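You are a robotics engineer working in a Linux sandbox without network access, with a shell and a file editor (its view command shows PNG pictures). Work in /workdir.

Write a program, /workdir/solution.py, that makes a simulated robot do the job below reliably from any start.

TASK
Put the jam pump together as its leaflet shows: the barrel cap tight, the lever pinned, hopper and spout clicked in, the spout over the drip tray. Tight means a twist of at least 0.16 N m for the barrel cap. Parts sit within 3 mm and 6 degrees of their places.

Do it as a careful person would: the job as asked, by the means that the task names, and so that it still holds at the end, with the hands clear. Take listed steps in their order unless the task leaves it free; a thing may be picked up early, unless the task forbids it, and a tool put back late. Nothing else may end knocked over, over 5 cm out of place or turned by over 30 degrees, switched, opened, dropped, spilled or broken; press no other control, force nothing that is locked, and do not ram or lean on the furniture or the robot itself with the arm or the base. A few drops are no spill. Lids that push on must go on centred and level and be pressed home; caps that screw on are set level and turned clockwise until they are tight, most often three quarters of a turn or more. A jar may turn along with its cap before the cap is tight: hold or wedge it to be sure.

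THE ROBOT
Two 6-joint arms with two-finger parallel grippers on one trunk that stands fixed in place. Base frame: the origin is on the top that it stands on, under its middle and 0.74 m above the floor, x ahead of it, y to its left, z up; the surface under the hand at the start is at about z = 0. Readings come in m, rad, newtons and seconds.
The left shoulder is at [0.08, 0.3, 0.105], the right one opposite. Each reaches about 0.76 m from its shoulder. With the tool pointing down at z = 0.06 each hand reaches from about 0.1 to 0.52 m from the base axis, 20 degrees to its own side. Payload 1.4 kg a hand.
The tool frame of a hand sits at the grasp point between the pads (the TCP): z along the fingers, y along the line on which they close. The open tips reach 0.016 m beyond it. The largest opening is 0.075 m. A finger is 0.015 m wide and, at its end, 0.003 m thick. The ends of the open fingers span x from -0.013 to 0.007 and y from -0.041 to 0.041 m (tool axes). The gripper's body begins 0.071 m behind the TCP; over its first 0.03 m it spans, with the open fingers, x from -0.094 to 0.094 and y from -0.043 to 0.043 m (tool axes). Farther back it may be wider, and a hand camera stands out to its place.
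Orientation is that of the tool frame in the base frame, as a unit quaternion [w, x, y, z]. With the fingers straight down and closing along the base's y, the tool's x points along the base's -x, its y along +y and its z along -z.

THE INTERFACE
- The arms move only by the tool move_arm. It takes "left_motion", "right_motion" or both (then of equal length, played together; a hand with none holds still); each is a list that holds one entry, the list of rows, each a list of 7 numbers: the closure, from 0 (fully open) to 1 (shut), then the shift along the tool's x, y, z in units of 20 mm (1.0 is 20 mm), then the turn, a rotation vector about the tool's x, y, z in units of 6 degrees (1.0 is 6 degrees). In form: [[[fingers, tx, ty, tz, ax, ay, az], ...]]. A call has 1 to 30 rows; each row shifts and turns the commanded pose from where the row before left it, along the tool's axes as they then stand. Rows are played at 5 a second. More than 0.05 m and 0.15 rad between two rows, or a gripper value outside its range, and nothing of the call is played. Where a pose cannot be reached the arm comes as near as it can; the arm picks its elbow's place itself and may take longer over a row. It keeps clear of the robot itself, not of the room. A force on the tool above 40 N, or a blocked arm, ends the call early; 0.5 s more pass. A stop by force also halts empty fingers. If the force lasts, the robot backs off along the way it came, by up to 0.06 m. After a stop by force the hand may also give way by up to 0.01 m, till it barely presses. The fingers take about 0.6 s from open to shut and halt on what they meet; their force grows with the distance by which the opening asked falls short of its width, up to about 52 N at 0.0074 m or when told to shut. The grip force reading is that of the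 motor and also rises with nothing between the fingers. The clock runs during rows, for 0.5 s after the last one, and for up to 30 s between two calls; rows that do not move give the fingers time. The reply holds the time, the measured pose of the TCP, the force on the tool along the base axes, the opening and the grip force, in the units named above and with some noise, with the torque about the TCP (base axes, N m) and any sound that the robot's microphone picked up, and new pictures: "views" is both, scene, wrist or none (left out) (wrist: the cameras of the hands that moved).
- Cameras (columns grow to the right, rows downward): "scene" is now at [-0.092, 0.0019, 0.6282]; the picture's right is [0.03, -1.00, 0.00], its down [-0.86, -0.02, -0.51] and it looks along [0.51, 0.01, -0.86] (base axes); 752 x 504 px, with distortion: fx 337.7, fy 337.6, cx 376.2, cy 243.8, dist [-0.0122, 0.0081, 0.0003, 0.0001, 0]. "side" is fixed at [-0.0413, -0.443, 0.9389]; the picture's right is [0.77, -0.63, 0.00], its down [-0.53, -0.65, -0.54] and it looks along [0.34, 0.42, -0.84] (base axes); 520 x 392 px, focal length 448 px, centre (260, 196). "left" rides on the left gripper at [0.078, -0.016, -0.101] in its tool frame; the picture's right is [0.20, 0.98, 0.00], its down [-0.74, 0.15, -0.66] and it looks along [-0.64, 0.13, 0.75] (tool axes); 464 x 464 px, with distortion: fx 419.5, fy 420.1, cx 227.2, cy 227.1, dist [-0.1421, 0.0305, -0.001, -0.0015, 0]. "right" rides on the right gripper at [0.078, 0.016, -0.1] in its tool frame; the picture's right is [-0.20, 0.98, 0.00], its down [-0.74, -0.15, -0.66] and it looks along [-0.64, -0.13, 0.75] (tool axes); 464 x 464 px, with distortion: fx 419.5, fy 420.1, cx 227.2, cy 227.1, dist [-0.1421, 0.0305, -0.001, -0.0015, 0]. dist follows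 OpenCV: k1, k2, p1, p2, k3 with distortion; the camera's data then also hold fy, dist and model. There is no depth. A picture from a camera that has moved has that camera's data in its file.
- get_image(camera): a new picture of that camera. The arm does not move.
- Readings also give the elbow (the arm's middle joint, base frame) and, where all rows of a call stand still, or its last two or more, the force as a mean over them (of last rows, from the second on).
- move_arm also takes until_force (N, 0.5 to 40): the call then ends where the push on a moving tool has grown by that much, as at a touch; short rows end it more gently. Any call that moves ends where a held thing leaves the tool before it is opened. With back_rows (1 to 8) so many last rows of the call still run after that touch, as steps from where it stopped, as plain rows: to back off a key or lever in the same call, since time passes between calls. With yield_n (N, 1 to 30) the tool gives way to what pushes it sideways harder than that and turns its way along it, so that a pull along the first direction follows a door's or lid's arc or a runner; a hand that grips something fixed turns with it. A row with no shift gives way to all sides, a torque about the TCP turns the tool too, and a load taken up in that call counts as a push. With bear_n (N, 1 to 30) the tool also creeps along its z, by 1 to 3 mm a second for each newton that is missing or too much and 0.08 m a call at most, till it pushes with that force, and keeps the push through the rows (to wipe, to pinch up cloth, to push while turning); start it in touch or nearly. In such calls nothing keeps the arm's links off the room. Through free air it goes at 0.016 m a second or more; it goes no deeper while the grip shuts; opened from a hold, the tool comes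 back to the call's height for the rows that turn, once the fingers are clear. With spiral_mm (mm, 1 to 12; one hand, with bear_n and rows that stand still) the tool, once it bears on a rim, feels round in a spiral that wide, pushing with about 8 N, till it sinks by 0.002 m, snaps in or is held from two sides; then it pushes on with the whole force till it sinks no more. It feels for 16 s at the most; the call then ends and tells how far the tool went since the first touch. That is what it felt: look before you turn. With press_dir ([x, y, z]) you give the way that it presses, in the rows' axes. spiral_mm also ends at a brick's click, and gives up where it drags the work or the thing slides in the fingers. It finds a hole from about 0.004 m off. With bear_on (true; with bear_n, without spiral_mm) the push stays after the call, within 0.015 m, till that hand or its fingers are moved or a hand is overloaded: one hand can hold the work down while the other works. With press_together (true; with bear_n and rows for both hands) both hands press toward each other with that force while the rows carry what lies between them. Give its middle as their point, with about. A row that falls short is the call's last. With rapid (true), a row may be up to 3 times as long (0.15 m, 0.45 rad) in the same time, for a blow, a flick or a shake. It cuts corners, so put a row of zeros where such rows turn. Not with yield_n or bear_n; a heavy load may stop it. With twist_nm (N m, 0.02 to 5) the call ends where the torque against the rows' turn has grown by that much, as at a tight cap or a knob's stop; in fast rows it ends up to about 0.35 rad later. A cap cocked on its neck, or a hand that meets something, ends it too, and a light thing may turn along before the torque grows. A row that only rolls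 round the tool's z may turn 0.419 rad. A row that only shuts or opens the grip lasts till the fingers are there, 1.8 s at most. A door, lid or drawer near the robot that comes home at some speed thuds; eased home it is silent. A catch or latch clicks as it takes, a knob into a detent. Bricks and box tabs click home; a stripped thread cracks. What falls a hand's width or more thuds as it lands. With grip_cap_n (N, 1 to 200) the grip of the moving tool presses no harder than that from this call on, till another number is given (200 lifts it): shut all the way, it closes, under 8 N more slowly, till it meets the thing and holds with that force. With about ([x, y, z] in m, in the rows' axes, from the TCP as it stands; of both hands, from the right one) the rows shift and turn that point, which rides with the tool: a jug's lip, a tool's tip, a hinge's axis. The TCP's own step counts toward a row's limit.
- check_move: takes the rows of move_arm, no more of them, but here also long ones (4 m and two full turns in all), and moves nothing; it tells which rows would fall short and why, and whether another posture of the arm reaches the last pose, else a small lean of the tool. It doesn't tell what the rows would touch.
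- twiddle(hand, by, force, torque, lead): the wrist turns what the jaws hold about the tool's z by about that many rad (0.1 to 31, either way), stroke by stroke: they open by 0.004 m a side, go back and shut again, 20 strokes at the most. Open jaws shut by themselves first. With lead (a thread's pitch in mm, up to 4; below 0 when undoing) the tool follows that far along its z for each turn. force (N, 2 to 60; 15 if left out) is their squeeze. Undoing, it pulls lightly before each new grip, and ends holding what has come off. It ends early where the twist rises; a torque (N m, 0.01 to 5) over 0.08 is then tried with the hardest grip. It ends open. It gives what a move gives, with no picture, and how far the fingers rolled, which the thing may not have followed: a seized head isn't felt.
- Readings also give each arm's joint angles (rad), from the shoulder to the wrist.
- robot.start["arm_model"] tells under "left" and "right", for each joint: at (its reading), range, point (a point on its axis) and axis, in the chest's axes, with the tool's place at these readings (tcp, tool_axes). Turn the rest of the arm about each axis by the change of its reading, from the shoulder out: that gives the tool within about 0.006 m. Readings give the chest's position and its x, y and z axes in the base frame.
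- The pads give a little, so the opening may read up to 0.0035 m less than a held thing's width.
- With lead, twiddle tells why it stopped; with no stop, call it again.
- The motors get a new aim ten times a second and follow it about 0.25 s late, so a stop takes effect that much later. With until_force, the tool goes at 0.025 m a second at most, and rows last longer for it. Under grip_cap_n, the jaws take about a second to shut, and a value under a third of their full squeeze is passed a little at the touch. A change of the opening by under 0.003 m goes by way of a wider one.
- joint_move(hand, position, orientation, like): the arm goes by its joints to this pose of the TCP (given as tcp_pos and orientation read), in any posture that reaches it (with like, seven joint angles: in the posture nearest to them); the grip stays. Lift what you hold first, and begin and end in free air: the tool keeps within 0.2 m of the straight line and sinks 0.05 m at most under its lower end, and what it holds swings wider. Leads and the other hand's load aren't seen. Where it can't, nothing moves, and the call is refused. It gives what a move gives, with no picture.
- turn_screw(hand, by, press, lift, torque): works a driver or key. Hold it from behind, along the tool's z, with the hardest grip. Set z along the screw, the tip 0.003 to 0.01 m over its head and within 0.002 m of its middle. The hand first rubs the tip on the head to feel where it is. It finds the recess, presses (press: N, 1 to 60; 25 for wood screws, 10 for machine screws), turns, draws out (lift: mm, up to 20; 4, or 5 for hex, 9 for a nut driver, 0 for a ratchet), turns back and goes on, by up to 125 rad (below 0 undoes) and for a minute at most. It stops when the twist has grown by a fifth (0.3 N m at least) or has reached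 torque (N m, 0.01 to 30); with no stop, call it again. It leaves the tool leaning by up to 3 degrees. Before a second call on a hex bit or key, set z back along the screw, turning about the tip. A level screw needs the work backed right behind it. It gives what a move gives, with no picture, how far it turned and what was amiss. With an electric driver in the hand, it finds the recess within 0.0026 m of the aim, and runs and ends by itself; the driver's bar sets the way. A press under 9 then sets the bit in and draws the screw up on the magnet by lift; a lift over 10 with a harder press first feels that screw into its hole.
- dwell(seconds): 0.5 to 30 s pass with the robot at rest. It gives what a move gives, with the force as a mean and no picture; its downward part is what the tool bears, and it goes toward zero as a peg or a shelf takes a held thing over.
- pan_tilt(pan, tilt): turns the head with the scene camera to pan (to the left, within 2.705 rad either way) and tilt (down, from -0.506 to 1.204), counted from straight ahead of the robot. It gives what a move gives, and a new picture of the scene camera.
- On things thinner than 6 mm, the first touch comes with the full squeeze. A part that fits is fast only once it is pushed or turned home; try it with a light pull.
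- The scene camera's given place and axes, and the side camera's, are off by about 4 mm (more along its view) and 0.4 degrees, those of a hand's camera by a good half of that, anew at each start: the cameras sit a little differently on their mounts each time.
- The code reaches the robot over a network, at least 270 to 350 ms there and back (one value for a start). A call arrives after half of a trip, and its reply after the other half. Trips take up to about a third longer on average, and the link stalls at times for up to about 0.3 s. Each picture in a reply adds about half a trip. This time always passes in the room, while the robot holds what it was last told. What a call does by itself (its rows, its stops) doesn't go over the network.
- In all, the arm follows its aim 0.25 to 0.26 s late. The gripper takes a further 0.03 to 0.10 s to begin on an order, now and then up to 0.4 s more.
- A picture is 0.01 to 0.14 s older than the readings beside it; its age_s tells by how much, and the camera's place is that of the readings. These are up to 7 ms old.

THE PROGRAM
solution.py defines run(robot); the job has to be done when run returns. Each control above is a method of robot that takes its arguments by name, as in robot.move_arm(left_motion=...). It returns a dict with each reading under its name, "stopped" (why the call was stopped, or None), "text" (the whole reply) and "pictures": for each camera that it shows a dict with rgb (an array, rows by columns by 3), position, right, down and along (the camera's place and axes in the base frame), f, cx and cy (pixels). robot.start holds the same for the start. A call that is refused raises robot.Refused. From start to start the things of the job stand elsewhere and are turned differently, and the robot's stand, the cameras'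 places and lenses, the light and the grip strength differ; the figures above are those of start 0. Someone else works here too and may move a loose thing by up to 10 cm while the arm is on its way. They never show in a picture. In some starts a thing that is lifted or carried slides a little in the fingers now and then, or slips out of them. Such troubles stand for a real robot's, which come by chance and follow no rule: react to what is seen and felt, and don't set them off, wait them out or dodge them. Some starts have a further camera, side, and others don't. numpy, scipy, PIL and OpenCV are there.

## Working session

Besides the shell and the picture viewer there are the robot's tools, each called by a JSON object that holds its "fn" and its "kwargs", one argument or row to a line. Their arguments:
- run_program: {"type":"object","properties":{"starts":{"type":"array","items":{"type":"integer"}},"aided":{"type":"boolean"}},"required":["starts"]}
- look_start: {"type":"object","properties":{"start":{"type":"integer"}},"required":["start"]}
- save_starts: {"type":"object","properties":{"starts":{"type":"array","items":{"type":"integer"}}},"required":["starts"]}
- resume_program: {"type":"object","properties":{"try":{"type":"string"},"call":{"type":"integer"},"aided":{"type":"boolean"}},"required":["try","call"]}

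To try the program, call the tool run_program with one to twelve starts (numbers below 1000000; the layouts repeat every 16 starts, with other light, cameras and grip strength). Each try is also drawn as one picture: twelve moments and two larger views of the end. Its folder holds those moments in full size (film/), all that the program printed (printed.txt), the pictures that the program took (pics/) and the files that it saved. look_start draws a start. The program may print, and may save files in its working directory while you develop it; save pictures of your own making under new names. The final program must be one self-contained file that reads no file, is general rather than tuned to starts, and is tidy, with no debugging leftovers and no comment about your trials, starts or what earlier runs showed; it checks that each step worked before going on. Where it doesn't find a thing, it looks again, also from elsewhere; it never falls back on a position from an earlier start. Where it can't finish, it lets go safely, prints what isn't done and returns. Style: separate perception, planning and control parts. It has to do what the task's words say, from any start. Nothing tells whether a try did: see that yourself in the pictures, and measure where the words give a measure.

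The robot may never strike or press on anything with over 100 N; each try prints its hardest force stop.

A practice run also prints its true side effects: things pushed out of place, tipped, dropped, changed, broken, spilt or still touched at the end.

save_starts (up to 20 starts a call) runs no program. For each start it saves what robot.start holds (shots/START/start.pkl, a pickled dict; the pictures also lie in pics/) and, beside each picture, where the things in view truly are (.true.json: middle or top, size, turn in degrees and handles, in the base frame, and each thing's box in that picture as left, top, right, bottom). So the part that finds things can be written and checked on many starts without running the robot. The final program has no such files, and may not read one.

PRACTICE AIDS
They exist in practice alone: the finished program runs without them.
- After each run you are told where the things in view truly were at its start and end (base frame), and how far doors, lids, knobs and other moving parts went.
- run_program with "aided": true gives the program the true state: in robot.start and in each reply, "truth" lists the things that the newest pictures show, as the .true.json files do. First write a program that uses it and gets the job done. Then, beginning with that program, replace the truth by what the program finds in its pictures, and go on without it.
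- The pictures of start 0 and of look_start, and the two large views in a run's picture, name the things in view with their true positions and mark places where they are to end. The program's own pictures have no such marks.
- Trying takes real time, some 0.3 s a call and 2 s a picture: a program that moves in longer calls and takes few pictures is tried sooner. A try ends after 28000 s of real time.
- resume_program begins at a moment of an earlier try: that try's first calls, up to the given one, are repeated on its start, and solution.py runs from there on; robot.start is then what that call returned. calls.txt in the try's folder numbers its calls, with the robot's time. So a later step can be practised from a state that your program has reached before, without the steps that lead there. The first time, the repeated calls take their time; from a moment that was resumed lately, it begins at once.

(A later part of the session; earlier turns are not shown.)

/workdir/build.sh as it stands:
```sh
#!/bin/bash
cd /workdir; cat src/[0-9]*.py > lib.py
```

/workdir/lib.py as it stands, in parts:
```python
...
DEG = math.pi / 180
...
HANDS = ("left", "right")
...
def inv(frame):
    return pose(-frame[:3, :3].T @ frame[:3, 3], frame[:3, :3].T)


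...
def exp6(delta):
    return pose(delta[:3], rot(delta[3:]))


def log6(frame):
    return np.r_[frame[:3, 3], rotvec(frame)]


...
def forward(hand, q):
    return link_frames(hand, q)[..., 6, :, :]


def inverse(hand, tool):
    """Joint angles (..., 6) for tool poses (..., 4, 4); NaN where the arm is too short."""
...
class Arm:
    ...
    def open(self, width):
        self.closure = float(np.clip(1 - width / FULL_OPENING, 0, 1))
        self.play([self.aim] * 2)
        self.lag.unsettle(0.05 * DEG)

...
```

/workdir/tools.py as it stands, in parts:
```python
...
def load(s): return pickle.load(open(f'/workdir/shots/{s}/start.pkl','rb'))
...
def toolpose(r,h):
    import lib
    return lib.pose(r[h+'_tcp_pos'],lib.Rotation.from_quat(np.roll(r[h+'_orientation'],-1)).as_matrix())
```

```bash
cd /workdir; cut -c1-200 runs/011_start0/log.txt | head -150
```

```text
   0     route left 1 0.0s
   1     route right 1 0.0s
   2     route left 1 0.0s
   4      fit l base OK  sup 0.84 n 1256 sur 1.3 d [-1.6  8.9 -8.8] [ 1.9  2.5 -1.4] 0.9s vs truth [-0.2 -0.5 -0.7]
   4      fit l hopper OK  sup 0.75 n 239 sur 1.0 d [ 1.1 -1.7 -0.5] [0.1 0.1 0.2] 0.1s vs truth [ 1.7 -0.4 -0. ]
   4     route left 1 0.0s
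   6      fit l base OK  sup 0.82 n 1227 sur 1.6 d [-1.1  1.1 -2.9] [ 0.  -0.5  0.3] 0.3s vs truth [ 0.5  0.5 -0.7]
   6     route left 2 0.0s
   9      fit l base OK  sup 0.74 n 1083 sur 1.5 d [-2.2 -0.7  0.5] [ 0.1  0.2 -0.1] 0.2s vs truth [ 0.3  0.7 -0.7]
   9      fit l leaflet BAD sup 0.63 n 33 sur 3.5 d [ 6.8 10.1 -0.3] [-0.   0.   4.9] 0.0s vs truth [-1.6  0.7 -0.5]
   9     route left 1 0.0s
  12      fit l base OK  sup 0.83 n 1077 sur 0.7 d [-0.4  1.  -0.3] [ 0.1  0.  -0.1] 0.1s vs truth [ 0.3  0.7 -0.7]
  12     route left 1 0.0s
  15      fit l base OK  sup 0.77 n 1103 sur 0.9 d [-0.1  0.8 -0.6] [ 0.2 -0.1 -0.1] 0.1s vs truth [ 0.3  0.7 -0.7]
  15     route left 1 0.0s
  18      fit l base OK  sup 0.78 n 908 sur 0.4 d [-0.2  0.3 -0.3] [0.1 0.  0. ] 0.2s vs truth [ 0.3  0.7 -0.7]
  18      fit l leaflet BAD sup 0.50 n 39 sur 1.8 d [1.6 7.9 0. ] [ 0.  -0.   1.9] 0.0s vs truth [-1.6  0.7 -0.5]
  18     route left 1 0.0s
  19     route right 1 0.0s
  21      fit r base OK  sup 0.84 n 929 sur 1.7 d [ -6.1 -21.8 -12.3] [-1.6  3.1 -2.1] 0.9s vs truth [-0.1  0.2 -0.7]
  21      fit r hopper OK  sup 0.70 n 189 sur 0.8 d [-0.6  0.5  0.1] [ 0.   0.1 -0. ] 0.0s vs truth [-0.  -0.3 -0. ]
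  21     route right 1 0.0s
  23      fit r base OK  sup 0.74 n 1169 sur 0.8 d [-0.1  0.  -1.2] [-0.2 -0.1 -0.4] 0.3s vs truth [-0.8  0.1 -0.7]
  23     route right 1 0.0s
  25      fit r base OK  sup 0.77 n 866 sur 0.9 d [-0.4 -0.4 -0.5] [-0.1 -0.1 -0.1] 0.1s vs truth [-0.9  0.1 -0.7]
  25     route right 1 0.0s
  28      fit r base OK  sup 0.84 n 1210 sur 1.0 d [-0.4 -0.6 -0.2] [-0.   0.2  0.1] 0.1s vs truth [-0.9  0.  -0.7]
  28     route right 1 0.0s
  30      fit r base OK  sup 0.82 n 1076 sur 0.9 d [ 0.4 -1.1 -0. ] [ 0.   0.1 -0.1] 0.2s vs truth [-0.9 -0.  -0.7]
  30      fit r hopper OK  sup 0.64 n 127 sur 0.2 d [0.  0.  0.1] [ 0.  0. -0.] 0.0s vs truth [-0.1 -0.4 -0. ]
  30     route right 1 0.0s
  32      fit r base OK  sup 0.83 n 930 sur 1.0 d [ 0.2 -0.9 -0.8] [ 0.   0.1 -0.1] 0.1s vs truth [-0.9 -0.1 -0.7]
  32      fit r ball BAD sup 0.83 n 32 sur 0.5 d [ 0.  -0.4 -0.6] [ 0. -0.  0.] 0.0s vs truth [ 1.2 -0.5  0. ]
  32 CHECKPOINT cal
  32 STEP tray
  32   MOVE tray 1.04 left ('10/25', array([25.6, -5.3, 22.5])) False
  33     route right 1 0.0s
  34     route left 1 0.0s
  36      fit l tray OK  sup 0.75 n 291 sur 1.1 d [-1.9 -0.1 -0.1] [-0.1 -0.2  0.1] 0.2s vs truth [ 0.   0.6 -0.8]
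  36      fit l ball BAD sup 0.81 n 32 sur 0.4 d [-0.  -0.7 -0.4] [-0. -0.  0.] 0.0s vs truth [ 1.2 -0.5  0. ]
  36      fit l lid OK  sup 0.88 n 337 sur 1.1 d [ 3.5  0.7 -0.4] [-0.  0. -0.] 0.1s vs truth [-1.1  0.  -0.8]
  38     settle 2 calls [-0.3  0.4 -0.7] 0.37 deg sag [-2. -0. -3. -2.  0. -1.] play [2. 2. 2. 2. 2. 2.]
  39      fit l tray OK  sup 0.77 n 322 sur 1.3 d [-0.5  0.4 -0.4] [-0.1 -0.   0.2] 0.1s vs truth [ 0.4  1.4 -0.8]
  39      fit l ball BAD sup 0.90 n 32 sur 0.8 d [ 0.5 -2.3 -0.4] [-0. -0.  0.] 0.0s vs truth [ 1.2 -0.5  0. ]
  39      fit l lid OK  sup 0.89 n 277 sur 1.1 d [ 0.1 -0.4 -0.3] [-0.   0.1  0. ] 0.0s vs truth [-1.2  0.3 -0.8]
  44     settle 5 calls [0.  0.3 0.9] 0.17 deg sag [-1. -1. -0. -0.  0. -0.] play [2. 3. 2. 1. 2. 2.]
  45     shut w 2.4 F 22.2
  47      fit l tray OK  sup 0.65 n 215 sur 1.7 d [0.9 1.1 0.4] [ 0.1 -0.2 -0.1] 0.2s vs truth [ 1.8  2.5 -0.5]
  47 CHECKPOINT held_tray
  47     route left 1 0.0s
  49      fit l tray BAD sup 0.37 n 213 sur 6.7 d [-1.6 -0.   2. ] [ 0.   1.1 -0.1] 0.1s vs truth [ 0.6 -0.1  4.9]
  49      fit l tray OK  sup 0.68 n 229 sur 2.7 d [ 0.5  1.9 -6.2] [ 4.5 -0.6 -0.2] 0.1s vs truth [ 0.4 -1.4 -1.3]
  49      fit l base OK  sup 0.79 n 395 sur 0.9 d [-0.2  0.3 -0. ] [0.2 0.  0.1] 0.1s vs truth [-0.7  0.1 -0.7]
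  49      fit l cap OK  sup 0.87 n 202 sur 0.9 d [-0.6  1.3 -0.7] [-0.  -0.1 -0. ] 0.1s vs truth [ 0.2 -1.4 -0. ]
  49      fit l pin OK  sup 0.74 n 185 sur 1.3 d [ 4.8  0.9 -0.3] [ 0.  -0.  -0.1] 0.1s vs truth [-0.8 -0.6 -0.5]
  54     settle 5 calls [-1.1 -0.8 -0.5] 0.08 deg sag [ 0. -2. -4.  1.  1. -0.] play [2. 3. 2. 1. 2. 1.]
  55      fit l tray BAD sup 0.68 n 237 sur 6.4 d [ 0.6 -0.6 -2.3] [ 0.2 -1.1 -0.2] 0.2s vs truth [-0.5 -3.1  2.9]
  55      fit l tray OK  sup 0.80 n 244 sur 1.9 d [ 0.4 -2.1 -3.4] [-2.  -0.8  0. ] 0.2s vs truth [-0.8 -1.3 -0.6]
  55      fit l base OK  sup 0.78 n 358 sur 1.6 d [-0.7 -1.3  0.7] [-0.1 -0.1 -0.1] 0.2s vs truth [-1.2 -0.1 -0.6]
  55      fit l cap OK  sup 0.85 n 137 sur 0.6 d [-0.2  0.2 -0.4] [-0.  -0.1 -0. ] 0.1s vs truth [-1.1 -2.1 -0. ]
  55      fit l pin OK  sup 0.73 n 123 sur 0.5 d [ 0.  -0.3 -0.1] [-0.  -0.   0.2] 0.1s vs truth [-0.8 -0.7 -0.5]
  60     settle 5 calls [-1.   0.7 -1.1] 0.29 deg sag [ 0. -1. -6.  1.  1.  0.] play [1. 3. 1. 1. 1. 1.]
  61      fit l tray OK  sup 0.78 n 244 sur 0.7 d [ 0.1 -0.2  0. ] [-0.1 -0.3  0.1] 0.1s vs truth [ 0.6  0.5 -1.7]
  61      fit l base OK  sup 0.76 n 371 sur 1.1 d [ 0.4  0.9 -0.3] [0.  0.  0.2] 0.1s vs truth [-1.2  0.  -0.6]
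  61      fit l cap OK  sup 0.86 n 150 sur 0.4 d [-0.3  0.  -0.1] [-0. -0.  0.] 0.0s vs truth [-1.1 -2.4 -0. ]
  61      fit l pin OK  sup 0.72 n 132 sur 0.3 d [ 0.1 -0.1 -0.1] [-0. -0. -0.] 0.0s vs truth [-0.8 -0.7 -0.5]
  62     settle 1 calls [ 0.1 -0.2 -0.1] 0.15 deg sag [ 0. -1. -5.  0.  1.  0.] play [1. 3. 1. 1. 1. 1.]
  62    lined up -90/22/2 in hand [ 8.1 24.2 32.4] [ 115.6 -115.8  -24.8] Fread [0.1, -1.0, -1.0]
  63     bear F0.0 at [-62.8  12.5  19.4] off [ 0.5 -0.6  0.4] rot [-0.2 -0.1 -0.1] Fread [-0.1  0.2  0.6] w 2.0
  64     bear F0.0 at [-63.4  13.   17.2] off [-0.1 -0.1  0.8] rot [-0.1 -0.2  0. ] Fread [ 0.3 -0.7 -0.8] w 2.0
  65     bear F0.0 at [-62.9  13.6  13.8] off [ 0.4  0.5 -0.4] rot [ 0.2  0.1 -0. ] Fread [ 1.9 -0.9  0.9] w 2.0
  66     bear F0.0 at [-64.2  12.6  12.1] off [-0.9 -0.5  1.3] rot [ 0.1  0.1 -0. ] Fread [0.1 0.5 0.1] w 2.0
  67     bear F0.0 at [-62.3  12.6  10.7] off [ 1.  -0.5  1.5] rot [-0.1 -0.2  0.1] Fread [ 1.2 -0.6  0.1] w 2.0
  68     bear F0.0 at [-64.   12.4  10. ] off [-0.7 -0.7  2.4] rot [-0.1 -0.  -0. ] Fread [0.3 0.3 2. ] w 2.0
  69     bear F2.5 at [-62.2  12.6  11.1] off [ 1.1 -0.5  4.1] rot [-0.2 -0.2  0.1] Fread [ 0.6 -1.3  4.3] w 2.0
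  70     bear F5.0 at [-63.2  12.1  10.3] off [ 0.1 -1.   2.2] rot [-0.1  0.  -0. ] Fread [0.5 0.4 6.7] w 2.0
  72    pushed, short 0.6
  76      fit l base OK  sup 0.73 n 534 sur 0.6 d [-0.1 -0.3 -0.1] [-0.   0.1 -0. ] 0.1s vs truth [-1.2  0.1 -0.6]
  76      fit l tray OK  sup 0.91 n 244 sur 1.0 d [ 1.1 -0.8 -0.5] [ 0.1 -0.9 -0.1] 0.1s vs truth [ 0.3  0.6 -1.5]
  76    now [0.6 0.7 0.1] [  -1.2   -0.3 -179.9] {'name': 'drip tray', 'centre': [0.307, 0.011, 0.02], 'size': [0.096, 0.052, 0.017], 'yaw': 95.0, 'tilt': 0, 'foot_top_z': [0.011, 0.028]}
  76 CHECKPOINT tray
  76 STEP ball
  76   MOVE ball 0.75 left ('-62/20', array([-4.2,  0. , 19.6])) False
  77     route left 3 0.2s
  81      fit l ball OK  sup 0.82 n 32 sur 1.9 d [-1.1 -1.2 -2.4] [-0.  -0.2 -0. ] 0.1s vs truth [ 2.5  0.7 -0.1]
  83     settle 2 calls [ 0.4 -0.3 -0.1] 0.26 deg sag [ 0. -0. -2.  0. -2.  0.] play [1. 2. 2. 1. 2. 1.]
  84      fit l ball OK  sup 0.77 n 32 sur 1.6 d [-0.7  1.6 -0.1] [ 0.   0.  -0.1] 0.0s vs truth [ 3.2 -0.1 -0.1]
  88     settle 4 calls [ 0.2 -0.2 -0.3] 0.11 deg sag [ 0. -2.  0.  1. -0.  1.] play [1. 2. 2. 2. 2. 1.]
  89     shut w 14.9 F 9.7
  91      fit l ball BAD sup 0.91 n 14 sur 1.1 d [ 0.7  0.6 -0.5] [ 0.4 -0.2  0.1] 0.1s vs truth [ 0.6 -0.6  0.9]
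  91      fit l ball BAD sup 0.95 n 14 sur 1.2 d [ 1.6  0.7 -1.1] [ 0.4 -1.   0.1] 0.0s vs truth [ 0.6 -0.6  0.9]
  91 CHECKPOINT held_ball
  91     route left 2 0.0s
  94      fit l ball BAD sup 0.96 n 14 sur 1.1 d [ 1.8  0.6 -1.1] [ 0.4 -1.1  0.1] 0.1s vs truth [ 0.4  0.1 -1.4]
  94      fit l ball BAD sup 0.97 n 14 sur 1.1 d [ 1.9  0.6 -1.3] [ 0.4 -1.3  0.1] 0.0s vs truth [ 0.4  0.1 -1.4]
  94      fit l base OK  sup 0.74 n 521 sur 1.5 d [-0.5  1.  -0.5] [ 0.3 -0.  -0. ] 0.1s vs truth [-1.4 -0.  -0.6]
  99     settle 5 calls [-0.3 -0.6 -1.4] 0.24 deg sag [-0.  1. -5.  3. -1.  1.] play [1. 3. 2. 2. 2. 1.]
 100      fit l ball BAD sup 0.93 n 14 sur 1.4 d [ 3.6  0.7 -2.2] [ 0.5 -2.4  0.1] 0.1s vs truth [-0.  -0.8 -0.3]
 100      fit l ball BAD sup 0.94 n 14 sur 1.3 d [ 3.8  0.7 -2.3] [ 0.5 -2.5  0.2] 0.0s vs truth [-0.  -0.8 -0.3]
 100      fit l base OK  sup 0.74 n 443 sur 1.6 d [ 0.1 -0.1  1. ] [-0.  -0.2 -0. ] 0.1s vs truth [-1.4 -0.  -0.6]
 105     settle 5 calls [-1.2  0.4 -1.4] 0.33 deg sag [-0.  1. -5.  3. -1. -0.] play [0. 3. 2. 2. 2. 1.]
 106      fit l ball BAD sup 0.93 n 14 sur 1.3 d [ 3.5  0.8 -2.2] [ 0.5 -2.3  0.2] 0.1s vs truth [ 0.1  0.2 -0.2]
 106      fit l ball BAD sup 0.94 n 14 sur 1.2 d [ 3.5  0.8 -2.1] [ 0.6 -2.3  0.2] 0.1s vs truth [ 0.1  0.2 -0.2]
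 106      fit l base OK  sup 0.75 n 452 sur 1.1 d [0.4 0.4 0.3] [ 0.1 -0.1  0.1] 0.2s vs truth [-1.4 -0.  -0.6]
 110     settle 4 calls [-0.   0.4 -0. ] 0.10 deg sag [-0.  3. -6.  5. -2. -1.] play [0. 3. 2. 1. 2. 1.]
 110    lined up -30/20 in hand [ 2.9  0.  19.6] [  -0. -160.   -0.] Fread [-1.0, 0.7, 1.0]
 115      fit l base OK  sup 0.74 n 530 sur 1.2 d [0.7 0.9 0.1] [ 0.1 -0.   0.1] 0.1s vs truth [-1.4  0.  -0.6]
 115      fit l ball BAD sup 0.57 n 10 sur 3.3 d [-2.1 -3.9 -2.6] [ 0.9 -0.5  0. ] 0.0s vs truth [-1.8  1.1 22.2]
 115    now [-1.   0.3 -2. ] [  0.1   0.2 -30. ] {'name': 'valve ball', 'centre': [0.421, 0.059, 0.068], 'size': [0.016, 0.016, 0.016], 'yaw': -136.0, 'tilt': 68, 'foot_top_z': [0.056, 0.08]}
 115 CHECKPOINT ball
 115 STEP cage
 115   MOVE cage 1.12 left ('-55/25', array([-3.5,  0. , 29.5])) False
 116     route left 1 0.0s
 118      fit l cage OK  sup 0.85 n 204 sur 0.8 d [-2.6 -3.1 -0.1] [-0.   0.1 -0.1] 0.1s vs truth [ 0.2  0.8 -0.5]
 118      fit l hopper OK  sup 0.80 n 251 sur 1.8 d [-0.1  2.4  0.8] [ 0.2 -0.1  0.1] 0.1s vs truth [-0.3  0.  -0. ]
 118      fit l lid OK  sup 0.93 n 288 sur 0.9 d [-0.9  0.1 -0.4] [-0. -0.  0.] 0.1s vs truth [-1.9  1.  -0.8]
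 121     settle 3 calls [-0.4 -0.   0.1] 0.21 deg sag [ 1.  0. -2.  2. -2.  2.] play [0. 3. 2. 1. 2. 1.]
 122      fit l cage OK  sup 0.85 n 204 sur 0.6 d [ 0.  -0.5  0.1] [-0.1 -0.   0. ] 0.1s vs truth [-0.8  0.4 -0.5]
 122      fit l hopper OK  sup 0.82 n 247 sur 0.8 d [ 0.4  0.7 -0. ] [ 0. -0.  0.] 0.1s vs truth [-0.2 -0.1 -0. ]
 122      fit l lid OK  sup 0.92 n 223 sur 0.6 d [-0.2  0.1 -0. ] [0.1 0.  0. ] 0.1s vs truth [-1.8  1.2 -0.8]
 124     settle 2 calls [-0.3  0.1  0.1] 0.09 deg sag [ 2. -1.  0. -0. -1.  2.] play [1. 2. 2. 1. 2. 1.]
 125     shut w 10.9 F 16.4
 127      fit l cage OK  sup 0.86 n 139 sur 0.8 d [0.4 0.4 0.1] [0.1 0.1 0.1] 0.1s vs truth [-0.5 -0.2 -0.5]
 127 CHECKPOINT held_cage
 127     route left 3 0.1s
 131      fit l cage OK  sup 0.84 n 139 sur 0.6 d [-0.3  0.1  0.1] [-0.1  0.1  0.1] 0.1s vs truth [ 0.3 -1.4 -1.9]
 131      fit l base OK  sup 0.75 n 505 sur 1.1 d [-0.3 -0.6  0.2] [ 0.1 -0.1 -0.1] 0.1s vs truth [-1.5 -0.2 -0.5]
 131      fit l ball BAD sup 0.41 n 14 sur 0.8 d [-0.6 -0.6 -0.9] [ 0.1 -0.2  0. ] 0.0s vs truth [-1.9  0.9 22.2]
 136     settle 5 calls [-0.  -0.1 -0.2] 0.28 deg sag [ 2. -0. -4.  3.  0.  0.] play [0. 2. 1. 1. 2. 1.]
 137      fit l cage OK  sup 0.85 n 139 sur 0.7 d [-0.5 -0.   0.2] [ 0.   0.1 -0. ] 0.1s vs truth [ 0.8  0.6 -1.9]
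 137      fit l base OK  sup 0.76 n 457 sur 1.3 d [0.4 0.8 0.3] [ 0.1 -0.2  0.1] 0.1s vs truth [-1.5 -0.2 -0.5]
 137      fit l ball BAD None 0.0s vs truth [-2.   0.9 22.3]
 139     settle 2 calls [-0.1  0.1 -0.2] 0.13 deg sag [ 2. -1. -3.  2.  2.  1.] play [0. 2. 1. 1. 1. 1.]
 140      fit l cage OK  sup 0.88 n 139 sur 0.5 d [-0.3 -0.   0.2] [-0.   0.2 -0. ] 0.1s vs truth [-0.1  0.8 -1.9]
 140      fit l base OK  sup 0.77 n 455 sur 1.2 d [0.4 0.6 0.2] [ 0.  -0.1  0.1] 0.1s vs truth [-1.5 -0.2 -0.5]
 140      fit l ball BAD None 0.0s vs truth [-2.   0.9 22.3]
 141     settle 1 calls [-0.3 -0.1 -0.2] 0.24 deg sag [ 2. -2. -2.  1.  2.  1.] play [0. 2. 2. 1. 1. 1.]
 141    lined up -30/25 in hand [ 9.2  0.3 28. ] [  -0.2 -154.5    0.1] Fread [1.9, -0.9, 0.3]
 142     bear F0.0 at [53.9 51.2 94.2] off [-0.4 -1.1  0.9] rot [ 0.2  0.  -0.1] Fread [ 0.7 -0.6  0.1] w 10.9
 143     bear F0.0 at [54.5 51.4 92.8] off [ 0.2 -0.9  1.7] rot [ 0.1 -0.2 -0. ] Fread [ 2.5 -1.9  0.6] w 10.9
 144     bear F0.0 at [54.4 51.6 90.8] off [ 0.1 -0.7  0.9] rot [ 0.2 -0.1 -0. ] Fread [ 0.9 -0.5 -0.6] w 10.9
 145     bear F0.0 at [54.9 51.3 90.4] off [ 0.6 -1.   2.6] rot [ 0.1 -0.2 -0. ] Fread [0.4 0.6 1.1] w 10.9
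 146     bear F2.5 at [53.6 52.3 87.2] off [-0.7 -0.  -0.2] rot [ 0.3 -0.1 -0.2] Fread [ 2.5 -1.5  0.9] w 10.9
 147     bear F2.5 at [53.3 52.5 81.1] off [-1.   0.2 -3.1] rot [ 0.3  0.  -0.1] Fread [-0.2 -0.3  1.9] w 10.9
 148     bear F2.5 at [53.9 53.4 79.5] off [-0.4  1.1 -3. ] rot [ 0.5  0.2 -0.1] Fread [ 0.  -0.6  1.1] w 10.9
 149     bear F2.5 at [53.7 52.3 80.1] off [-0.6 -0.  -2.4] rot [ 0.3  0.1 -0.1] Fread [0.5 0.4 0.1] w 10.9
 150     bear F5.0 at [53.5 52.5 77.1] off [-0.8  0.2 -5.4] rot [ 0.6  0.4 -0.1] Fread [ 1.6 -1.3  2.4] w 10.9
 151     bear F5.0 at [54.1 53.2 77. ] off [-0.2  0.9 -5.5] rot [ 0.6  0.4 -0. ] Fread [ 0.9 -0.9  2. ] w 10.9
 154    pushed, short -7.2
 158      fit l base OK  sup 0.73 n 491 sur 1.0 d [0.3 0.5 0.3] [ 0.1 -0.1  0. ] 0.2s vs truth [-1.6 -0.2 -0.5]
```

```bash
cd /workdir
cut -c1-190 runs/011_start0/log.txt | tail -n +151 | grep -v "fit . ball" | head -70; ls -la --time-style=full-iso runs/011_start0 | head -20; ls runs/011_start0/pics | wc -l; ls -la --time-style=full-iso runs/010_start*/log.pkl runs/010_start*/solution.py
```

```text
 158      fit l cage OK  sup 0.84 n 48 sur 1.9 d [-1.8 -0.9  0.7] [ 0.2 -2.8  0. ] 0.1s vs truth [-2.   0.3  0.6]
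 158    now [-1.5  0.6 -6.6] [  0.1  -2.  -30.1] {'name': 'valve cage', 'centre': [0.42, 0.06, 0.093], 'size': [0.035, 0.035, 0.03], 'yaw': 155.0, 'tilt': 0, 'foot_top_z': [0.078, 0.108]}
 158 CHECKPOINT cage
 158 STEP piston
 158   MOVE piston 1.59 right ('67/35', array([-4.3,  0. , 76.1])) False
 159     route left 1 0.0s
 160     route right 1 0.0s
 162      fit r piston OK  sup 0.93 n 77 sur 0.4 d [ 1.1  0.9 -0.1] [-0.1 -0.   0. ] 0.1s vs truth [-1.3  1.1 -0. ]
 162      fit r tray OK  sup 0.80 n 195 sur 1.7 d [-0.6 -1.7 -0.7] [ 0.  -0.1  0.1] 0.1s vs truth [-0.2  0.8 -1.4]
 162      fit r spout OK  sup 0.65 n 188 sur 1.8 d [-0.9 -1.  -1. ] [-0.1  0.1 -5.8] 0.1s vs truth [-3.2  2.1 -1. ]
 167     settle 5 calls [0.7 0.8 1.5] 0.26 deg sag [ 1.  0.  1. -1.  2.  0.] play [1. 2. 4. 1. 1. 1.]
 168      fit r piston OK  sup 0.92 n 142 sur 1.3 d [0.8 0.3 0.4] [-0.2 -0.1 -0.1] 0.1s vs truth [-1.1  0.8  0. ]
 168      fit r tray OK  sup 0.72 n 190 sur 0.7 d [ 0.1  0.4 -0.2] [-0.  -0.1  0. ] 0.1s vs truth [-0.2  0.9 -1.2]
 168      fit r spout BAD sup 0.60 n 174 sur 0.7 d [ 0.2  0.5 -0.3] [-0.   0.   0.3] 0.0s vs truth [-2.9  1.6 -1. ]
 170     settle 2 calls [-0.6  0.4 -0.4] 0.17 deg sag [-0.  1. -1. -0.  2. -0.] play [1. 3. 2. 1. 1. 1.]
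 171     shut w 8.7 F 36.4
 173      fit r piston OK  sup 0.88 n 234 sur 1.1 d [-0.6 -0.3 -0.8] [-0.1 -0.4  0. ] 0.3s vs truth [-1.1  1.5  1. ]
 173 CHECKPOINT held_piston
 173     route right 1 0.0s
 175      fit r piston OK  sup 0.86 n 233 sur 0.9 d [-0.6  0.   0.5] [-0.  0.  0.] 0.1s vs truth [ 0.6 -1.7 -0.8]
 175      fit r base OK  sup 0.81 n 357 sur 1.4 d [ 1.4 -1.4 -0.2] [-0.  -0.1 -0.2] 0.1s vs truth [-1.7  0.1 -0.5]
 175      fit r cage OK  sup 0.79 n 49 sur 2.8 d [ 2.   0.3 -2.3] [ 0.7  0.9 -0. ] 0.1s vs truth [-0.2 -0.1 -1.4]
 175      fit r leaflet BAD sup 0.59 n 80 sur 2.6 d [ 4.  -9.5 -0.9] [-0.   0.1 -0.2] 0.1s vs truth [-1.6  0.7 -0.5]
 180     settle 5 calls [ 0.  -1.  -0.7] 0.30 deg sag [ 1.  0.  0. -2.  2.  2.] play [1. 3. 1. 1. 1. 1.]
 181      fit r piston OK  sup 0.88 n 234 sur 0.6 d [-0.2 -0.   0.2] [-0.1  0.   0. ] 0.1s vs truth [-2.   0.8 -0.5]
 181      fit r base OK  sup 0.83 n 454 sur 1.9 d [-1.5  1.5 -0.4] [0.  0.  0.2] 0.1s vs truth [-1.7  0.1 -0.5]
 181      fit r cage OK  sup 0.91 n 47 sur 1.0 d [-0.   0.1 -0.5] [ 0.2  0.5 -0. ] 0.0s vs truth [-0.1 -0.1 -1.6]
 186     settle 5 calls [ 0.6 -0.5 -0.4] 0.27 deg sag [ 0.  0.  0. -3.  0.  1.] play [1. 3. 1. 1. 0. 0.]
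 187      fit r piston OK  sup 0.89 n 234 sur 0.4 d [-0.1  0.1  0.2] [ 0. -0.  0.] 0.1s vs truth [ 0.5 -0.7 -0.2]
 187      fit r base OK  sup 0.81 n 473 sur 1.1 d [ 0.9 -0.2  0.4] [ 0.  -0.1 -0. ] 0.1s vs truth [-1.7  0.1 -0.5]
 187      fit r cage OK  sup 0.90 n 48 sur 0.6 d [ 0.   0.1 -0.2] [ 0.2  0.3 -0. ] 0.0s vs truth [-0.1 -0.  -1.7]
 192     settle 5 calls [-0.2  0.4  0.1] 0.09 deg sag [-1. -1.  0. -5. -1. -1.] play [1. 3. 1. 1. 1. 1.]
 192    lined up 30/35 in hand [40.9 -0.3 64.1] [  -0.2 -145.5   -0.3] Fread [0.3, 0.5, 0.3]
 193     bear F0.0 at [  4.6 -51.5 113.6] off [-0.7  0.6  0.5] rot [0.1 0.  0.1] Fread [ 0.9  0.6 -0. ] w 8.7
 194     bear F0.0 at [  5.7 -51.7 108.9] off [ 0.4  0.4 -1.7] rot [ 0.1  0.  -0. ] Fread [ 1.   0.9 -0.6] w 8.7
 195     bear F0.0 at [  5.2 -52.1 107.6] off [-0.1  0.   1.8] rot [ 0.  0. -0.] Fread [1.1 1.4 0.2] w 8.7
 196     bear F0.0 at [  5.7 -53.  105.3] off [ 0.4 -0.9  0.6] rot [-0.   0.  -0.1] Fread [0.3 0.9 0.6] w 8.7
 197     bear F0.0 at [  5.1 -51.1 103.8] off [-0.2  1.   1.6] rot [ 0.1 -0.   0.1] Fread [1.9 1.8 0.9] w 8.7
 198     bear F0.0 at [  5.7 -53.  101.1] off [ 0.4 -0.9  0.2] rot [-0.1  0.1 -0.1] Fread [0.3 0.3 0.9] w 8.7
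 199     bear F0.0 at [  5.7 -51.8  99. ] off [0.4 0.3 1. ] rot [ 0.  0. -0.] Fread [ 1.  -0.1 -0.6] w 8.7
 200     bear F0.0 at [  5.1 -52.4  96.7] off [-0.2 -0.3  0.7] rot [-0.   0.   0.1] Fread [ 1.4 -0.2 -0.1] w 8.7
 201     bear F0.0 at [  6.  -52.6  93.6] off [ 0.7 -0.5 -0.2] rot [ 0.1 -0.  -0.1] Fread [1.4 1.6 0.3] w 8.7
 202     bear F0.0 at [  5.3 -52.1  91.6] off [-0. -0.  1.] rot [-0.   0.1 -0. ] Fread [-0.1  1.1 -0.4] w 8.7
 203     bear F0.0 at [  5.2 -52.1  88.5] off [-0.1 -0.  -0.1] rot [-0.   0.1 -0. ] Fread [ 1.   0.7 -0.1] w 8.7
 204     bear F0.0 at [  5.  -52.3  86.1] off [-0.3 -0.2  0.6] rot [-0.   0.1 -0. ] Fread [ 1.2  1.1 -0. ] w 8.7
 205     bear F0.0 at [  5.6 -52.9  83.3] off [ 0.3 -0.8  0.2] rot [-0.   0.1 -0.1] Fread [0.4 0.4 0.9] w 8.7
 206     bear F0.0 at [  4.8 -52.5  80.5] off [-0.5 -0.4  0.2] rot [-0.1  0.2 -0. ] Fread [ 0.4  0.4 -0.4] w 8.7
 207     bear F0.0 at [  5.7 -52.9  78.4] off [ 0.4 -0.8  0.9] rot [ 0.1 -0.1 -0.1] Fread [ 0.7  1.5 -0.5] w 8.7
 208     bear F0.0 at [  5.4 -53.   73. ] off [ 0.1 -0.9 -2.4] rot [-0.1  0.2 -0. ] Fread [-1.7 -1.6 -1.7] w 8.7
 209     bear F0.0 at [  4.7 -51.8  69.5] off [-0.7  0.3 -0.5] rot [ 0.  -0.1  0.3] Fread [-0.3 -1.4 -2.3] w 8.7
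 210     bear F0.0 at [  4.9 -53.1  65.2] off [-0.4 -1.  -1.4] rot [-0.   0.2  0.1] Fread [-1.7 -0.9 -1.2] w 8.7
 211     bear F0.0 at [  5.3 -52.1  61.2] off [-0. -0. -1.] rot [0.2 0.1 0.1] Fread [ 1.5  0.6 -0.2] w 8.7
 212     bear F0.0 at [  5.3 -51.1  59.7] off [0.  1.  1.5] rot [ 0.3 -0.1  0.2] Fread [1.9 0.8 2. ] w 8.8
 213     bear F0.0 at [  6.  -52.7  58.9] off [ 0.7 -0.6  2.2] rot [ 0.3 -0.1 -0. ] Fread [-2.5 -0.2  0.8] w 8.8
 214     bear F2.5 at [  6.3 -52.7  58.7] off [ 1.  -0.6  2.7] rot [ 0.3 -0.1  0.1] Fread [-0.   1.   4.5] w 8.7
 215     bear F5.0 at [  6.8 -52.8  59.4] off [ 1.6 -0.7  3.4] rot [ 0.1 -0.4  0.1] Fread [-0.6  0.8  5.6] w 8.7
 216     bear F7.5 at [  7.  -50.8  60.1] off [1.7 1.3 3.7] rot [ 0.2 -0.5  0.3] Fread [-1.7  0.1  8.1] w 8.7
 217     bear F10.0 at [  7.9 -52.7  60. ] off [ 2.6 -0.6  3. ] rot [ 0.1 -0.5  0. ] Fread [-0.9 -1.1 11. ] w 8.7
 219    pushed, short -0.5
 223      fit r base OK  sup 0.80 n 327 sur 0.7 d [ 0.7 -0.2 -0.3] [ 0.  -0.1 -0. ] 0.2s vs truth [-1.7  0.1 -0.5]
 223      fit r piston BAD None 0.0s vs truth [-0.5 -0.7 -1.3]
 223    now [ 0.5 -0.2 -0.5] [ 0.3 -0.2 30.2] {'name': 'pump piston', 'centre': [0.381, -0.048, 0.1], 'size': [0.026, 0.026, 0.08], 'yaw': -145.0, 'tilt': 0, 'foot_top_z': [0.06, 0.14]}
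 223 CHECKPOINT piston
total 34712
drwxr-xr-x  4 agent agent     4096 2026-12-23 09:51:07.892455618 +0000 .
drwxr-xr-x 13 agent agent     4096 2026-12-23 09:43:20.912476589 +0000 ..
-rw-r--r--  1 agent agent     4546 1970-01-01 00:00:00.000000000 +0000 calls.txt
-rw-r--r--  1 agent agent   171404 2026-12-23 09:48:06.809260049 +0000 ck_ball.pkl
-rw-r--r--  1 agent agent   171405 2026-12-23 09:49:06.318163851 +0000 ck_cage.pkl
-rw-r--r--  1 agent agent   171402 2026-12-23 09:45:54.813886803 +0000 ck_cal.pkl
-rw-r--r--  1 agent agent   171404 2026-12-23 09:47:34.388036609 +0000 ck_held_ball.pkl
-rw-r--r--  1 agent agent   171405 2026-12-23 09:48:24.384462961 +0000 ck_held_cage.pkl
-rw-r--r--  1 agent agent   171406 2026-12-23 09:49:29.660383765 +0000 ck_held_piston.pkl
-rw-r--r--  1 agent agent   171403 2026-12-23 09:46:31.139061634 +0000 ck_held_tray.pkl
-rw-r--r--  1 agent agent   171406 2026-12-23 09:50:46.737865340 +0000 ck_piston.pkl
-rw-r--r--  1 agent agent   171403 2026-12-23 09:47:14.722298368 +0000 ck_tray.pkl
drwxr-xr-x  2 agent agent     4096 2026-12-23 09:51:07.868455619 +0000 film
-rw-r--r--  1 agent agent  1428274 1970-01-01 00:00:00.000000000 +0000 film.png
-rw-r--r--  1 agent agent    31650 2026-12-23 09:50:46.738882513 +0000 fits.pkl
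-rw-r--r--  1 agent agent    20081 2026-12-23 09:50:46.737865340 +0000 log.txt
drwxr-xr-x  2 agent agent     4096 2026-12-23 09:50:46.519662499 +0000 pics
-rw-r--r--  1 agent agent        0 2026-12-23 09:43:21.450551967 +0000 printed.txt
-rw-r--r--  1 agent agent 32391580 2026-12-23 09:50:46.528456577 +0000 rec.pkl
96
-rw-r--r-- 1 agent agent 12117 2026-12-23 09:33:00.246694986 +0000 runs/010_start2/log.pkl
-rw-r--r-- 1 agent agent 47917 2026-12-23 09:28:58.754787965 +0000 runs/010_start2/solution.py
-rw-r--r-- 1 agent agent 12117 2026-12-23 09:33:11.545376502 +0000 runs/010_start4/log.pkl
-rw-r--r-- 1 agent agent 47917 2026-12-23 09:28:57.055662870 +0000 runs/010_start4/solution.py
```

```bash
cd /workdir && cat > dev/rec.py <<'E'
import sys; sys.path.insert(0,'/workdir')
from dev.models import *
def read(run):
    f=open('/workdir/runs/%s/rec.pkl'%run,'rb'); out=[]
    while True:
        try: out.append(pickle.load(f))
        except EOFError: return out
def aims(R,h):
    cmd=forward(h,qof(R[0][3],h)); out=[]
    for n,k,a,r in R[1:]:
        if k=='move_arm' and h+'_motion' in a:
            rows=a[h+'_motion'][0]
            for x in rows: cmd=cmd@exp6(np.r_[np.array(x[1:4])*.02,np.array(x[4:])*6*DEG])
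            out.append((n,len(rows),inverse(h,cmd),qof(r,h),r['t'],r))
            if r['stopped']: cmd=forward(h,qof(r,h))
    return out
if __name__=='__main__':
    R=read(sys.argv[1]); A=aims(R,sys.argv[2]); lo,hi=map(int,sys.argv[3:5])
    for p,c in zip(A,A[1:]):
        if lo<=c[0]<=hi: print('%3d r%2d dt%4.1f'%(c[0],c[1],c[4]-p[4]),' | '.join('%5.2f %5.2f %5.2f'%(np.clip((c[2][j]-p[2][j])/DEG,-9.9,9.9),np.clip((c[3][j]-p[3][j])/DEG,-9.9,9.9),(c[2][j]-c[3][j])/DEG) for j in range(6)))
E
python dev/rec.py 011_start0 right 174 212
```

```text
174 r10 dt 3.4 -9.90 -9.90 -0.21 |  9.90  9.90  0.07 | -9.90 -9.90 -0.22 |  9.90  9.90 -0.17 |  2.20  2.29 -0.10 |  3.04  2.81  0.14
175 r 1 dt 1.2  0.00  0.00 -0.21 |  0.00  0.00  0.07 |  0.00  0.00 -0.22 |  0.00  0.00 -0.17 |  0.00  0.11 -0.22 |  0.00  0.00  0.14
176 r 5 dt 2.5 -0.28 -0.46 -0.02 | -2.07 -1.78 -0.22 |  9.61  9.68 -0.30 | -7.73 -7.68 -0.23 | -0.07 -0.52  0.22 |  0.04  0.00  0.18
177 r 2 dt 1.3  0.44  0.29  0.12 | -0.15 -0.11 -0.25 | -0.47 -0.80  0.04 |  0.01  0.17 -0.39 |  0.35  0.34  0.23 |  0.14  0.00  0.32
178 r 2 dt 1.3 -0.30 -0.29  0.11 | -0.04  0.00 -0.30 |  0.79  0.69  0.15 | -0.24 -0.29 -0.34 | -0.34 -0.34  0.23 |  0.09  0.29  0.12
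179 r 2 dt 1.3  0.30  0.29  0.13 | -0.04 -0.11 -0.22 | -0.56 -0.40 -0.02 |  0.00  0.11 -0.45 |  0.18  0.11  0.30 | -0.21 -0.23  0.14
180 r 2 dt 1.3 -0.19  0.00 -0.07 |  0.00  0.00 -0.22 |  0.33  0.23  0.09 |  0.03 -0.11 -0.31 | -0.00  0.23  0.07 |  0.19  0.00  0.33
181 r 1 dt 1.2  0.00  0.00 -0.07 |  0.00  0.00 -0.22 |  0.00  0.00  0.09 |  0.00  0.00 -0.31 |  0.00  0.00  0.07 |  0.00  0.00  0.33
182 r 2 dt 1.7  0.31  0.17  0.07 |  0.00  0.00 -0.22 | -0.00 -0.11  0.20 |  0.00  0.23 -0.54 | -0.29 -0.11 -0.10 |  0.13  0.34  0.12
183 r 2 dt 1.2 -0.21 -0.17  0.04 |  0.00  0.00 -0.22 |  0.03  0.00  0.23 | -0.05  0.00 -0.59 | -0.15 -0.11 -0.14 | -0.19  0.00 -0.07
184 r 2 dt 1.3  0.18  0.11  0.10 | -0.00  0.00 -0.22 |  0.03  0.17  0.10 | -0.13 -0.23 -0.50 | -0.08 -0.11 -0.10 | -0.08 -0.23  0.08
185 r 2 dt 1.3 -0.00  0.00  0.10 |  0.00  0.00 -0.22 | -0.30 -0.17 -0.03 |  0.02  0.11 -0.60 | -0.02 -0.29  0.16 |  0.19  0.23  0.03
186 r 2 dt 1.4 -0.16  0.00 -0.06 | -0.00  0.00 -0.22 |  0.26  0.17  0.06 | -0.03 -0.29 -0.34 |  0.31  0.52 -0.04 | -0.19 -0.23  0.07
187 r 1 dt 1.0  0.00  0.00 -0.06 |  0.00  0.00 -0.22 |  0.00  0.00  0.06 |  0.00  0.00 -0.34 |  0.00  0.00 -0.04 |  0.00  0.00  0.07
188 r 2 dt 1.8 -0.08  0.00 -0.14 | -0.00 -0.06 -0.16 | -0.30  0.00 -0.25 |  0.24  0.06 -0.16 | -0.20  0.00 -0.24 |  0.11  0.11  0.07
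189 r 2 dt 1.3 -0.05 -0.11 -0.07 |  0.53  0.17  0.19 | -0.08  0.00 -0.33 | -0.01  0.00 -0.17 | -0.10 -0.23 -0.11 | -0.11  0.00 -0.04
190 r 2 dt 1.3  0.00  0.11 -0.19 | -0.56  0.00 -0.37 | -0.07 -0.40 -0.00 |  0.05  0.40 -0.52 |  0.00  0.00 -0.11 | -0.03  0.11 -0.18
191 r 2 dt 1.4  0.00  0.00 -0.18 | -0.06  0.00 -0.43 |  0.34  0.00  0.34 | -0.32  0.00 -0.85 |  0.00  0.00 -0.11 | -0.07 -0.11 -0.14
192 r 2 dt 1.3 -0.05  0.00 -0.24 | -0.05 -0.17 -0.30 |  0.13  0.34  0.13 | -0.20 -0.46 -0.59 | -0.00  0.11 -0.23 | -0.02  0.00 -0.16
193 r 1 dt 1.3 -0.04  0.00 -0.28 | -0.09 -0.11 -0.28 |  0.77  0.69  0.21 | -0.64 -0.52 -0.72 |  0.01 -0.11 -0.10 | -0.02  0.00 -0.18
194 r 1 dt 1.1  0.00 -0.11 -0.16 |  0.17  0.00 -0.11 |  0.69  1.09 -0.18 | -0.59 -1.09 -0.22 |  0.07  0.00 -0.03 |  0.00  0.00 -0.18
195 r 1 dt 1.2  0.09  0.00 -0.07 | -0.44 -0.11 -0.44 |  1.29  0.40  0.71 | -1.12 -0.23 -1.10 |  0.00  0.00 -0.03 |  0.00  0.00 -0.17
196 r 1 dt 1.1  0.00 -0.11  0.04 | -0.04 -0.11 -0.36 |  0.34  0.69  0.35 | -0.29 -0.57 -0.82 |  0.00  0.00 -0.03 |  0.00 -0.11 -0.06
197 r 1 dt 1.2  0.09  0.23 -0.10 | -0.08  0.00 -0.44 |  0.64  0.34  0.65 | -0.56 -0.40 -0.98 |  0.00  0.00 -0.02 |  0.14  0.11 -0.04
198 r 1 dt 1.1 -0.18 -0.23 -0.05 | -0.04  0.00 -0.48 |  0.37  0.57  0.45 | -0.33 -0.40 -0.91 |  0.00  0.00 -0.02 | -0.07 -0.11  0.01
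199 r 1 dt 1.1  0.18  0.11  0.02 | -0.08 -0.06 -0.50 |  0.73  0.57  0.61 | -0.65 -0.63 -0.93 |  0.00  0.00 -0.02 |  0.07  0.11 -0.03
200 r 1 dt 1.1 -0.09  0.00 -0.07 | -0.05 -0.23 -0.33 |  0.52  0.80  0.33 | -0.47 -0.57 -0.82 |  0.00  0.00 -0.02 | -0.07 -0.11  0.02
201 r 1 dt 1.2  0.00 -0.11  0.05 |  0.22  0.00 -0.11 |  0.59  0.74  0.17 | -0.54 -0.80 -0.56 |  0.00  0.00 -0.02 |  0.07  0.11 -0.03
202 r 1 dt 1.1  0.09  0.11  0.03 | -0.34  0.00 -0.45 |  0.80  0.40  0.57 | -0.73 -0.29 -1.00 |  0.00  0.00 -0.02 | -0.06  0.00 -0.09
203 r 1 dt 1.2 -0.09  0.00 -0.06 | -0.04  0.00 -0.49 |  0.49  0.69  0.38 | -0.45 -0.63 -0.82 |  0.00  0.00 -0.02 |  0.00  0.00 -0.09
204 r 1 dt 1.1  0.00  0.00 -0.06 | -0.05 -0.11 -0.42 |  0.77  0.69  0.46 | -0.72 -0.57 -0.97 |  0.00  0.00 -0.01 |  0.00  0.00 -0.09
205 r 1 dt 1.1  0.00 -0.11  0.06 | -0.03  0.00 -0.46 |  0.59  0.63  0.42 | -0.56 -0.63 -0.90 |  0.00  0.00 -0.01 |  0.00  0.00 -0.09
206 r 1 dt 1.1  0.09  0.11  0.03 | -0.03 -0.06 -0.43 |  0.67  0.69  0.40 | -0.63 -0.57 -0.96 |  0.00  0.00 -0.01 |  0.00  0.00 -0.09
207 r 1 dt 1.1 -0.09 -0.11  0.06 | -0.03 -0.23 -0.23 |  0.67  0.86  0.21 | -0.65 -0.92 -0.69 |  0.00  0.00 -0.01 |  0.00  0.00 -0.08
208 r 1 dt 1.0  0.09  0.00  0.15 |  0.53  0.29  0.01 |  0.49  0.74 -0.04 | -0.47 -0.69 -0.47 |  0.00 -0.06  0.05 |  0.00 -0.11  0.03
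209 r 1 dt 1.1  0.00  0.23 -0.07 | -0.56 -0.46 -0.09 |  1.24  1.49 -0.29 | -1.22 -1.43 -0.27 |  0.08  0.00  0.12 |  0.07 -0.11  0.22
210 r 1 dt 1.2 -0.18 -0.23 -0.02 |  0.54  0.29  0.16 |  0.79  0.52 -0.01 | -0.79 -0.46 -0.60 |  0.00 -0.11  0.24 |  0.00  0.00  0.22
211 r 1 dt 1.1  0.18  0.00  0.16 | -0.25  0.00 -0.09 |  0.97  0.97 -0.02 | -0.99 -1.15 -0.44 |  0.00 -0.11  0.36 |  0.00  0.11  0.11
212 r 1 dt 1.1  0.00  0.11  0.05 |  0.03 -0.11  0.05 |  0.87  0.57  0.28 | -0.90 -0.69 -0.65 |  0.00  0.00  0.36 |  0.00  0.00  0.11
```

```bash
cd /workdir && cat > /tmp/a.py <<'E'
import sys; sys.path.insert(0,'/workdir')
from dev.rec import *
R=read('011_start0')
for h in HANDS:
    A=aims(R,h); d=np.array([log6(inv(toolpose(c[5],h))@forward(h,c[3])) for c in A]); print(h,'FK(q) vs tcp',d.std(0)[:3]*1000,d.std(0)[3:]/DEG,d.mean(0)[:3]*1000)
    q=np.array([c[3] for c in A]); dq=np.rint(np.abs(np.diff(q,axis=0))*1000).astype(int)
    for j in range(6): print('  ',j,np.bincount(np.minimum(dq[:,j],12),minlength=13))
h='right'; A=aims(R,h)
for p,c in zip(A,A[1:]):
    if 174<=c[0]<=200:
        print(c[0],'dcmd',(forward(h,c[2])[:3,3]-forward(h,p[2])[:3,3])*1000,'dtcp',(np.array(c[5][h+'_tcp_pos'])-p[5][h+'_tcp_pos'])*1000,'dFK',(forward(h,c[3])[:3,3]-forward(h,p[3])[:3,3])*1000,'cmd-tcp',(forward(h,c[2])[:3,3]-c[5][h+'_tcp_pos'])*1000)
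E
python /tmp/a.py
```

```text
left FK(q) vs tcp [0.25 0.29 0.25] [0.07 0.07 0.06] [0.02 0.09 0.03]
   0 [56  6 26 14  6  8  0  1  1  1  1  0 23]
   1 [55  8 13  5  3  2  7  6  1  5  0  1 37]
   2 [47  6 16  0  2  6  2  3  3  7  2  3 46]
   3 [50  4  9  7  8  4  3  6  2  5  2  2 41]
   4 [67  5 24  2  4  9  1  5  1  0  1  1 23]
   5 [61  6 24  4 10  7  2  4  0  1  0  0 24]
right FK(q) vs tcp [0.3  0.29 0.24] [0.06 0.07 0.07] [0.01 0.05 0.05]
   0 [32  0 20  3  8  4  0  0  1  0  0  0 10]
   1 [35  3 12  3  2  4  2  1  1  0  0  0 15]
   2 [19  1 10  4  1  1  3  4  0  1  3  1 30]
   3 [15  6  9  3  3  5  1  3  2  2  4  3 22]
   4 [36  2 16  2  3  3  2  1  0  3  0  0 10]
   5 [36  2 19  0  4  1  2  2  0  2  0  0 10]
174 dcmd [194.1  -49.82  97.14] dtcp [194.2 -48.4  99.2] dFK [194.41 -48.24  98.72] cmd-tcp [1.88 0.17 0.91]
175 dcmd [0. 0. 0.] dtcp [ 0.1  0.1 -0.1] dFK [ 0.2  -0.27 -0.  ] cmd-tcp [1.78 0.07 1.01]
176 dcmd [  0.95  -1.42 -29.85] dtcp [  1.5  -2.  -32.1] dFK [  0.86  -1.52 -32.35] cmd-tcp [1.23 0.64 3.26]
177 dcmd [-0.34  2.46  3.73] dtcp [0.1 2.3 4.3] dFK [0.74 1.81 5.18] cmd-tcp [0.8  0.81 2.69]
178 dcmd [-0.63 -1.8  -4.  ] dtcp [ 0.1 -1.7 -2.6] dFK [-0.32 -1.24 -3.56] cmd-tcp [0.06 0.71 1.28]
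179 dcmd [0.48 2.17 3.57] dtcp [-0.4  1.8  2.2] dFK [-0.4   1.58  2.93] cmd-tcp [0.94 1.08 2.65]
180 dcmd [-0.17 -1.65 -2.01] dtcp [ 0.7 -0.7 -0.4] dFK [ 0.19 -0.69 -1.18] cmd-tcp [0.07 0.13 1.04]
181 dcmd [0. 0. 0.] dtcp [0. 0. 0.] dFK [0. 0. 0.] cmd-tcp [0.07 0.13 1.04]
182 dcmd [-1.88  2.49  0.02] dtcp [-2.3  1.3 -0.4] dFK [-1.52  1.12  0.33] cmd-tcp [0.49 1.33 1.46]
183 dcmd [ 0.78 -0.87 -0.09] dtcp [ 0.6 -0.9  0.1] dFK [ 0.53 -0.7   0.01] cmd-tcp [0.67 1.35 1.27]
184 dcmd [-0.53  1.39  0.01] dtcp [-0.5  0.8 -0.6] dFK [-0.29  0.98 -0.66] cmd-tcp [0.64 1.94 1.88]
185 dcmd [0.57 0.68 1.74] dtcp [-0.2  0.7  0.9] dFK [-0.54  0.86  0.86] cmd-tcp [1.42 1.91 2.72]
186 dcmd [ 0.78 -2.17 -1.5 ] dtcp [ 1.5 -0.6 -0.7] dFK [ 1.49 -0.98 -0.6 ] cmd-tcp [0.7  0.34 1.92]
187 dcmd [0. 0. 0.] dtcp [ 0.  -0.1  0. ] dFK [0. 0. 0.] cmd-tcp [0.7  0.44 1.92]
188 dcmd [-0.07  0.1   1.43] dtcp [-0.5  0.   0.2] dFK [-0.3  -0.11  0.3 ] cmd-tcp [1.13 0.54 3.15]
189 dcmd [ 0.93  0.54 -3.06] dtcp [ 0.1  0.2 -0.7] dFK [ 0.28  0.03 -1.14] cmd-tcp [1.96 0.88 0.79]
190 dcmd [-0.61 -0.48  4.13] dtcp [-0.8  0.   1.9] dFK [-0.81  0.52  1.74] cmd-tcp [2.15 0.4  3.02]
191 dcmd [ 0.13  0.05 -1.09] dtcp [0.1 0.  0.1] dFK [ 0.05 -0.07 -0.  ] cmd-tcp [2.18 0.45 1.84]
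192 dcmd [ 0.49 -0.12 -0.15] dtcp [ 1.1  0.3 -0.5] dFK [ 0.61  0.04 -0.16] cmd-tcp [1.57 0.03 2.19]
193 dcmd [ 0.22 -0.28 -2.94] dtcp [-0.1 -0.1 -2.3] dFK [-0.42  0.1  -2.47] cmd-tcp [ 1.88 -0.15  1.54]
194 dcmd [ 0.42  0.05 -4.31] dtcp [ 0.5 -0.4 -5. ] dFK [ 1.16 -0.15 -4.72] cmd-tcp [1.8  0.3  2.23]
195 dcmd [-0.68  0.31 -2.9 ] dtcp [ 0.   0.  -1.1] dFK [-0.44 -0.32 -1.24] cmd-tcp [1.12 0.61 0.42]
196 dcmd [-0.   -0.   -1.25] dtcp [ 0.  -0.3 -2.7] dFK [ 0.43 -0.8  -2.4 ] cmd-tcp [1.12 0.9  1.88]
197 dcmd [-0.44  0.6  -2.39] dtcp [-0.5  0.9 -1.4] dFK [-0.67  1.63 -1.4 ] cmd-tcp [1.18 0.61 0.89]
198 dcmd [ 0.79 -1.06 -1.41] dtcp [ 0.5 -1.2 -2.7] dFK [ 0.76 -1.56 -2.77] cmd-tcp [1.47 0.75 2.17]
199 dcmd [-0.8   1.07 -2.79] dtcp [-0.2  1.  -2. ] dFK [-0.14  1.01 -2.02] cmd-tcp [0.87 0.82 1.38]
200 dcmd [ 0.41 -0.54 -2.01] dtcp [-0.3 -0.8 -2.3] dFK [-0.54 -0.51 -2.33] cmd-tcp [1.58 1.07 1.67]
```

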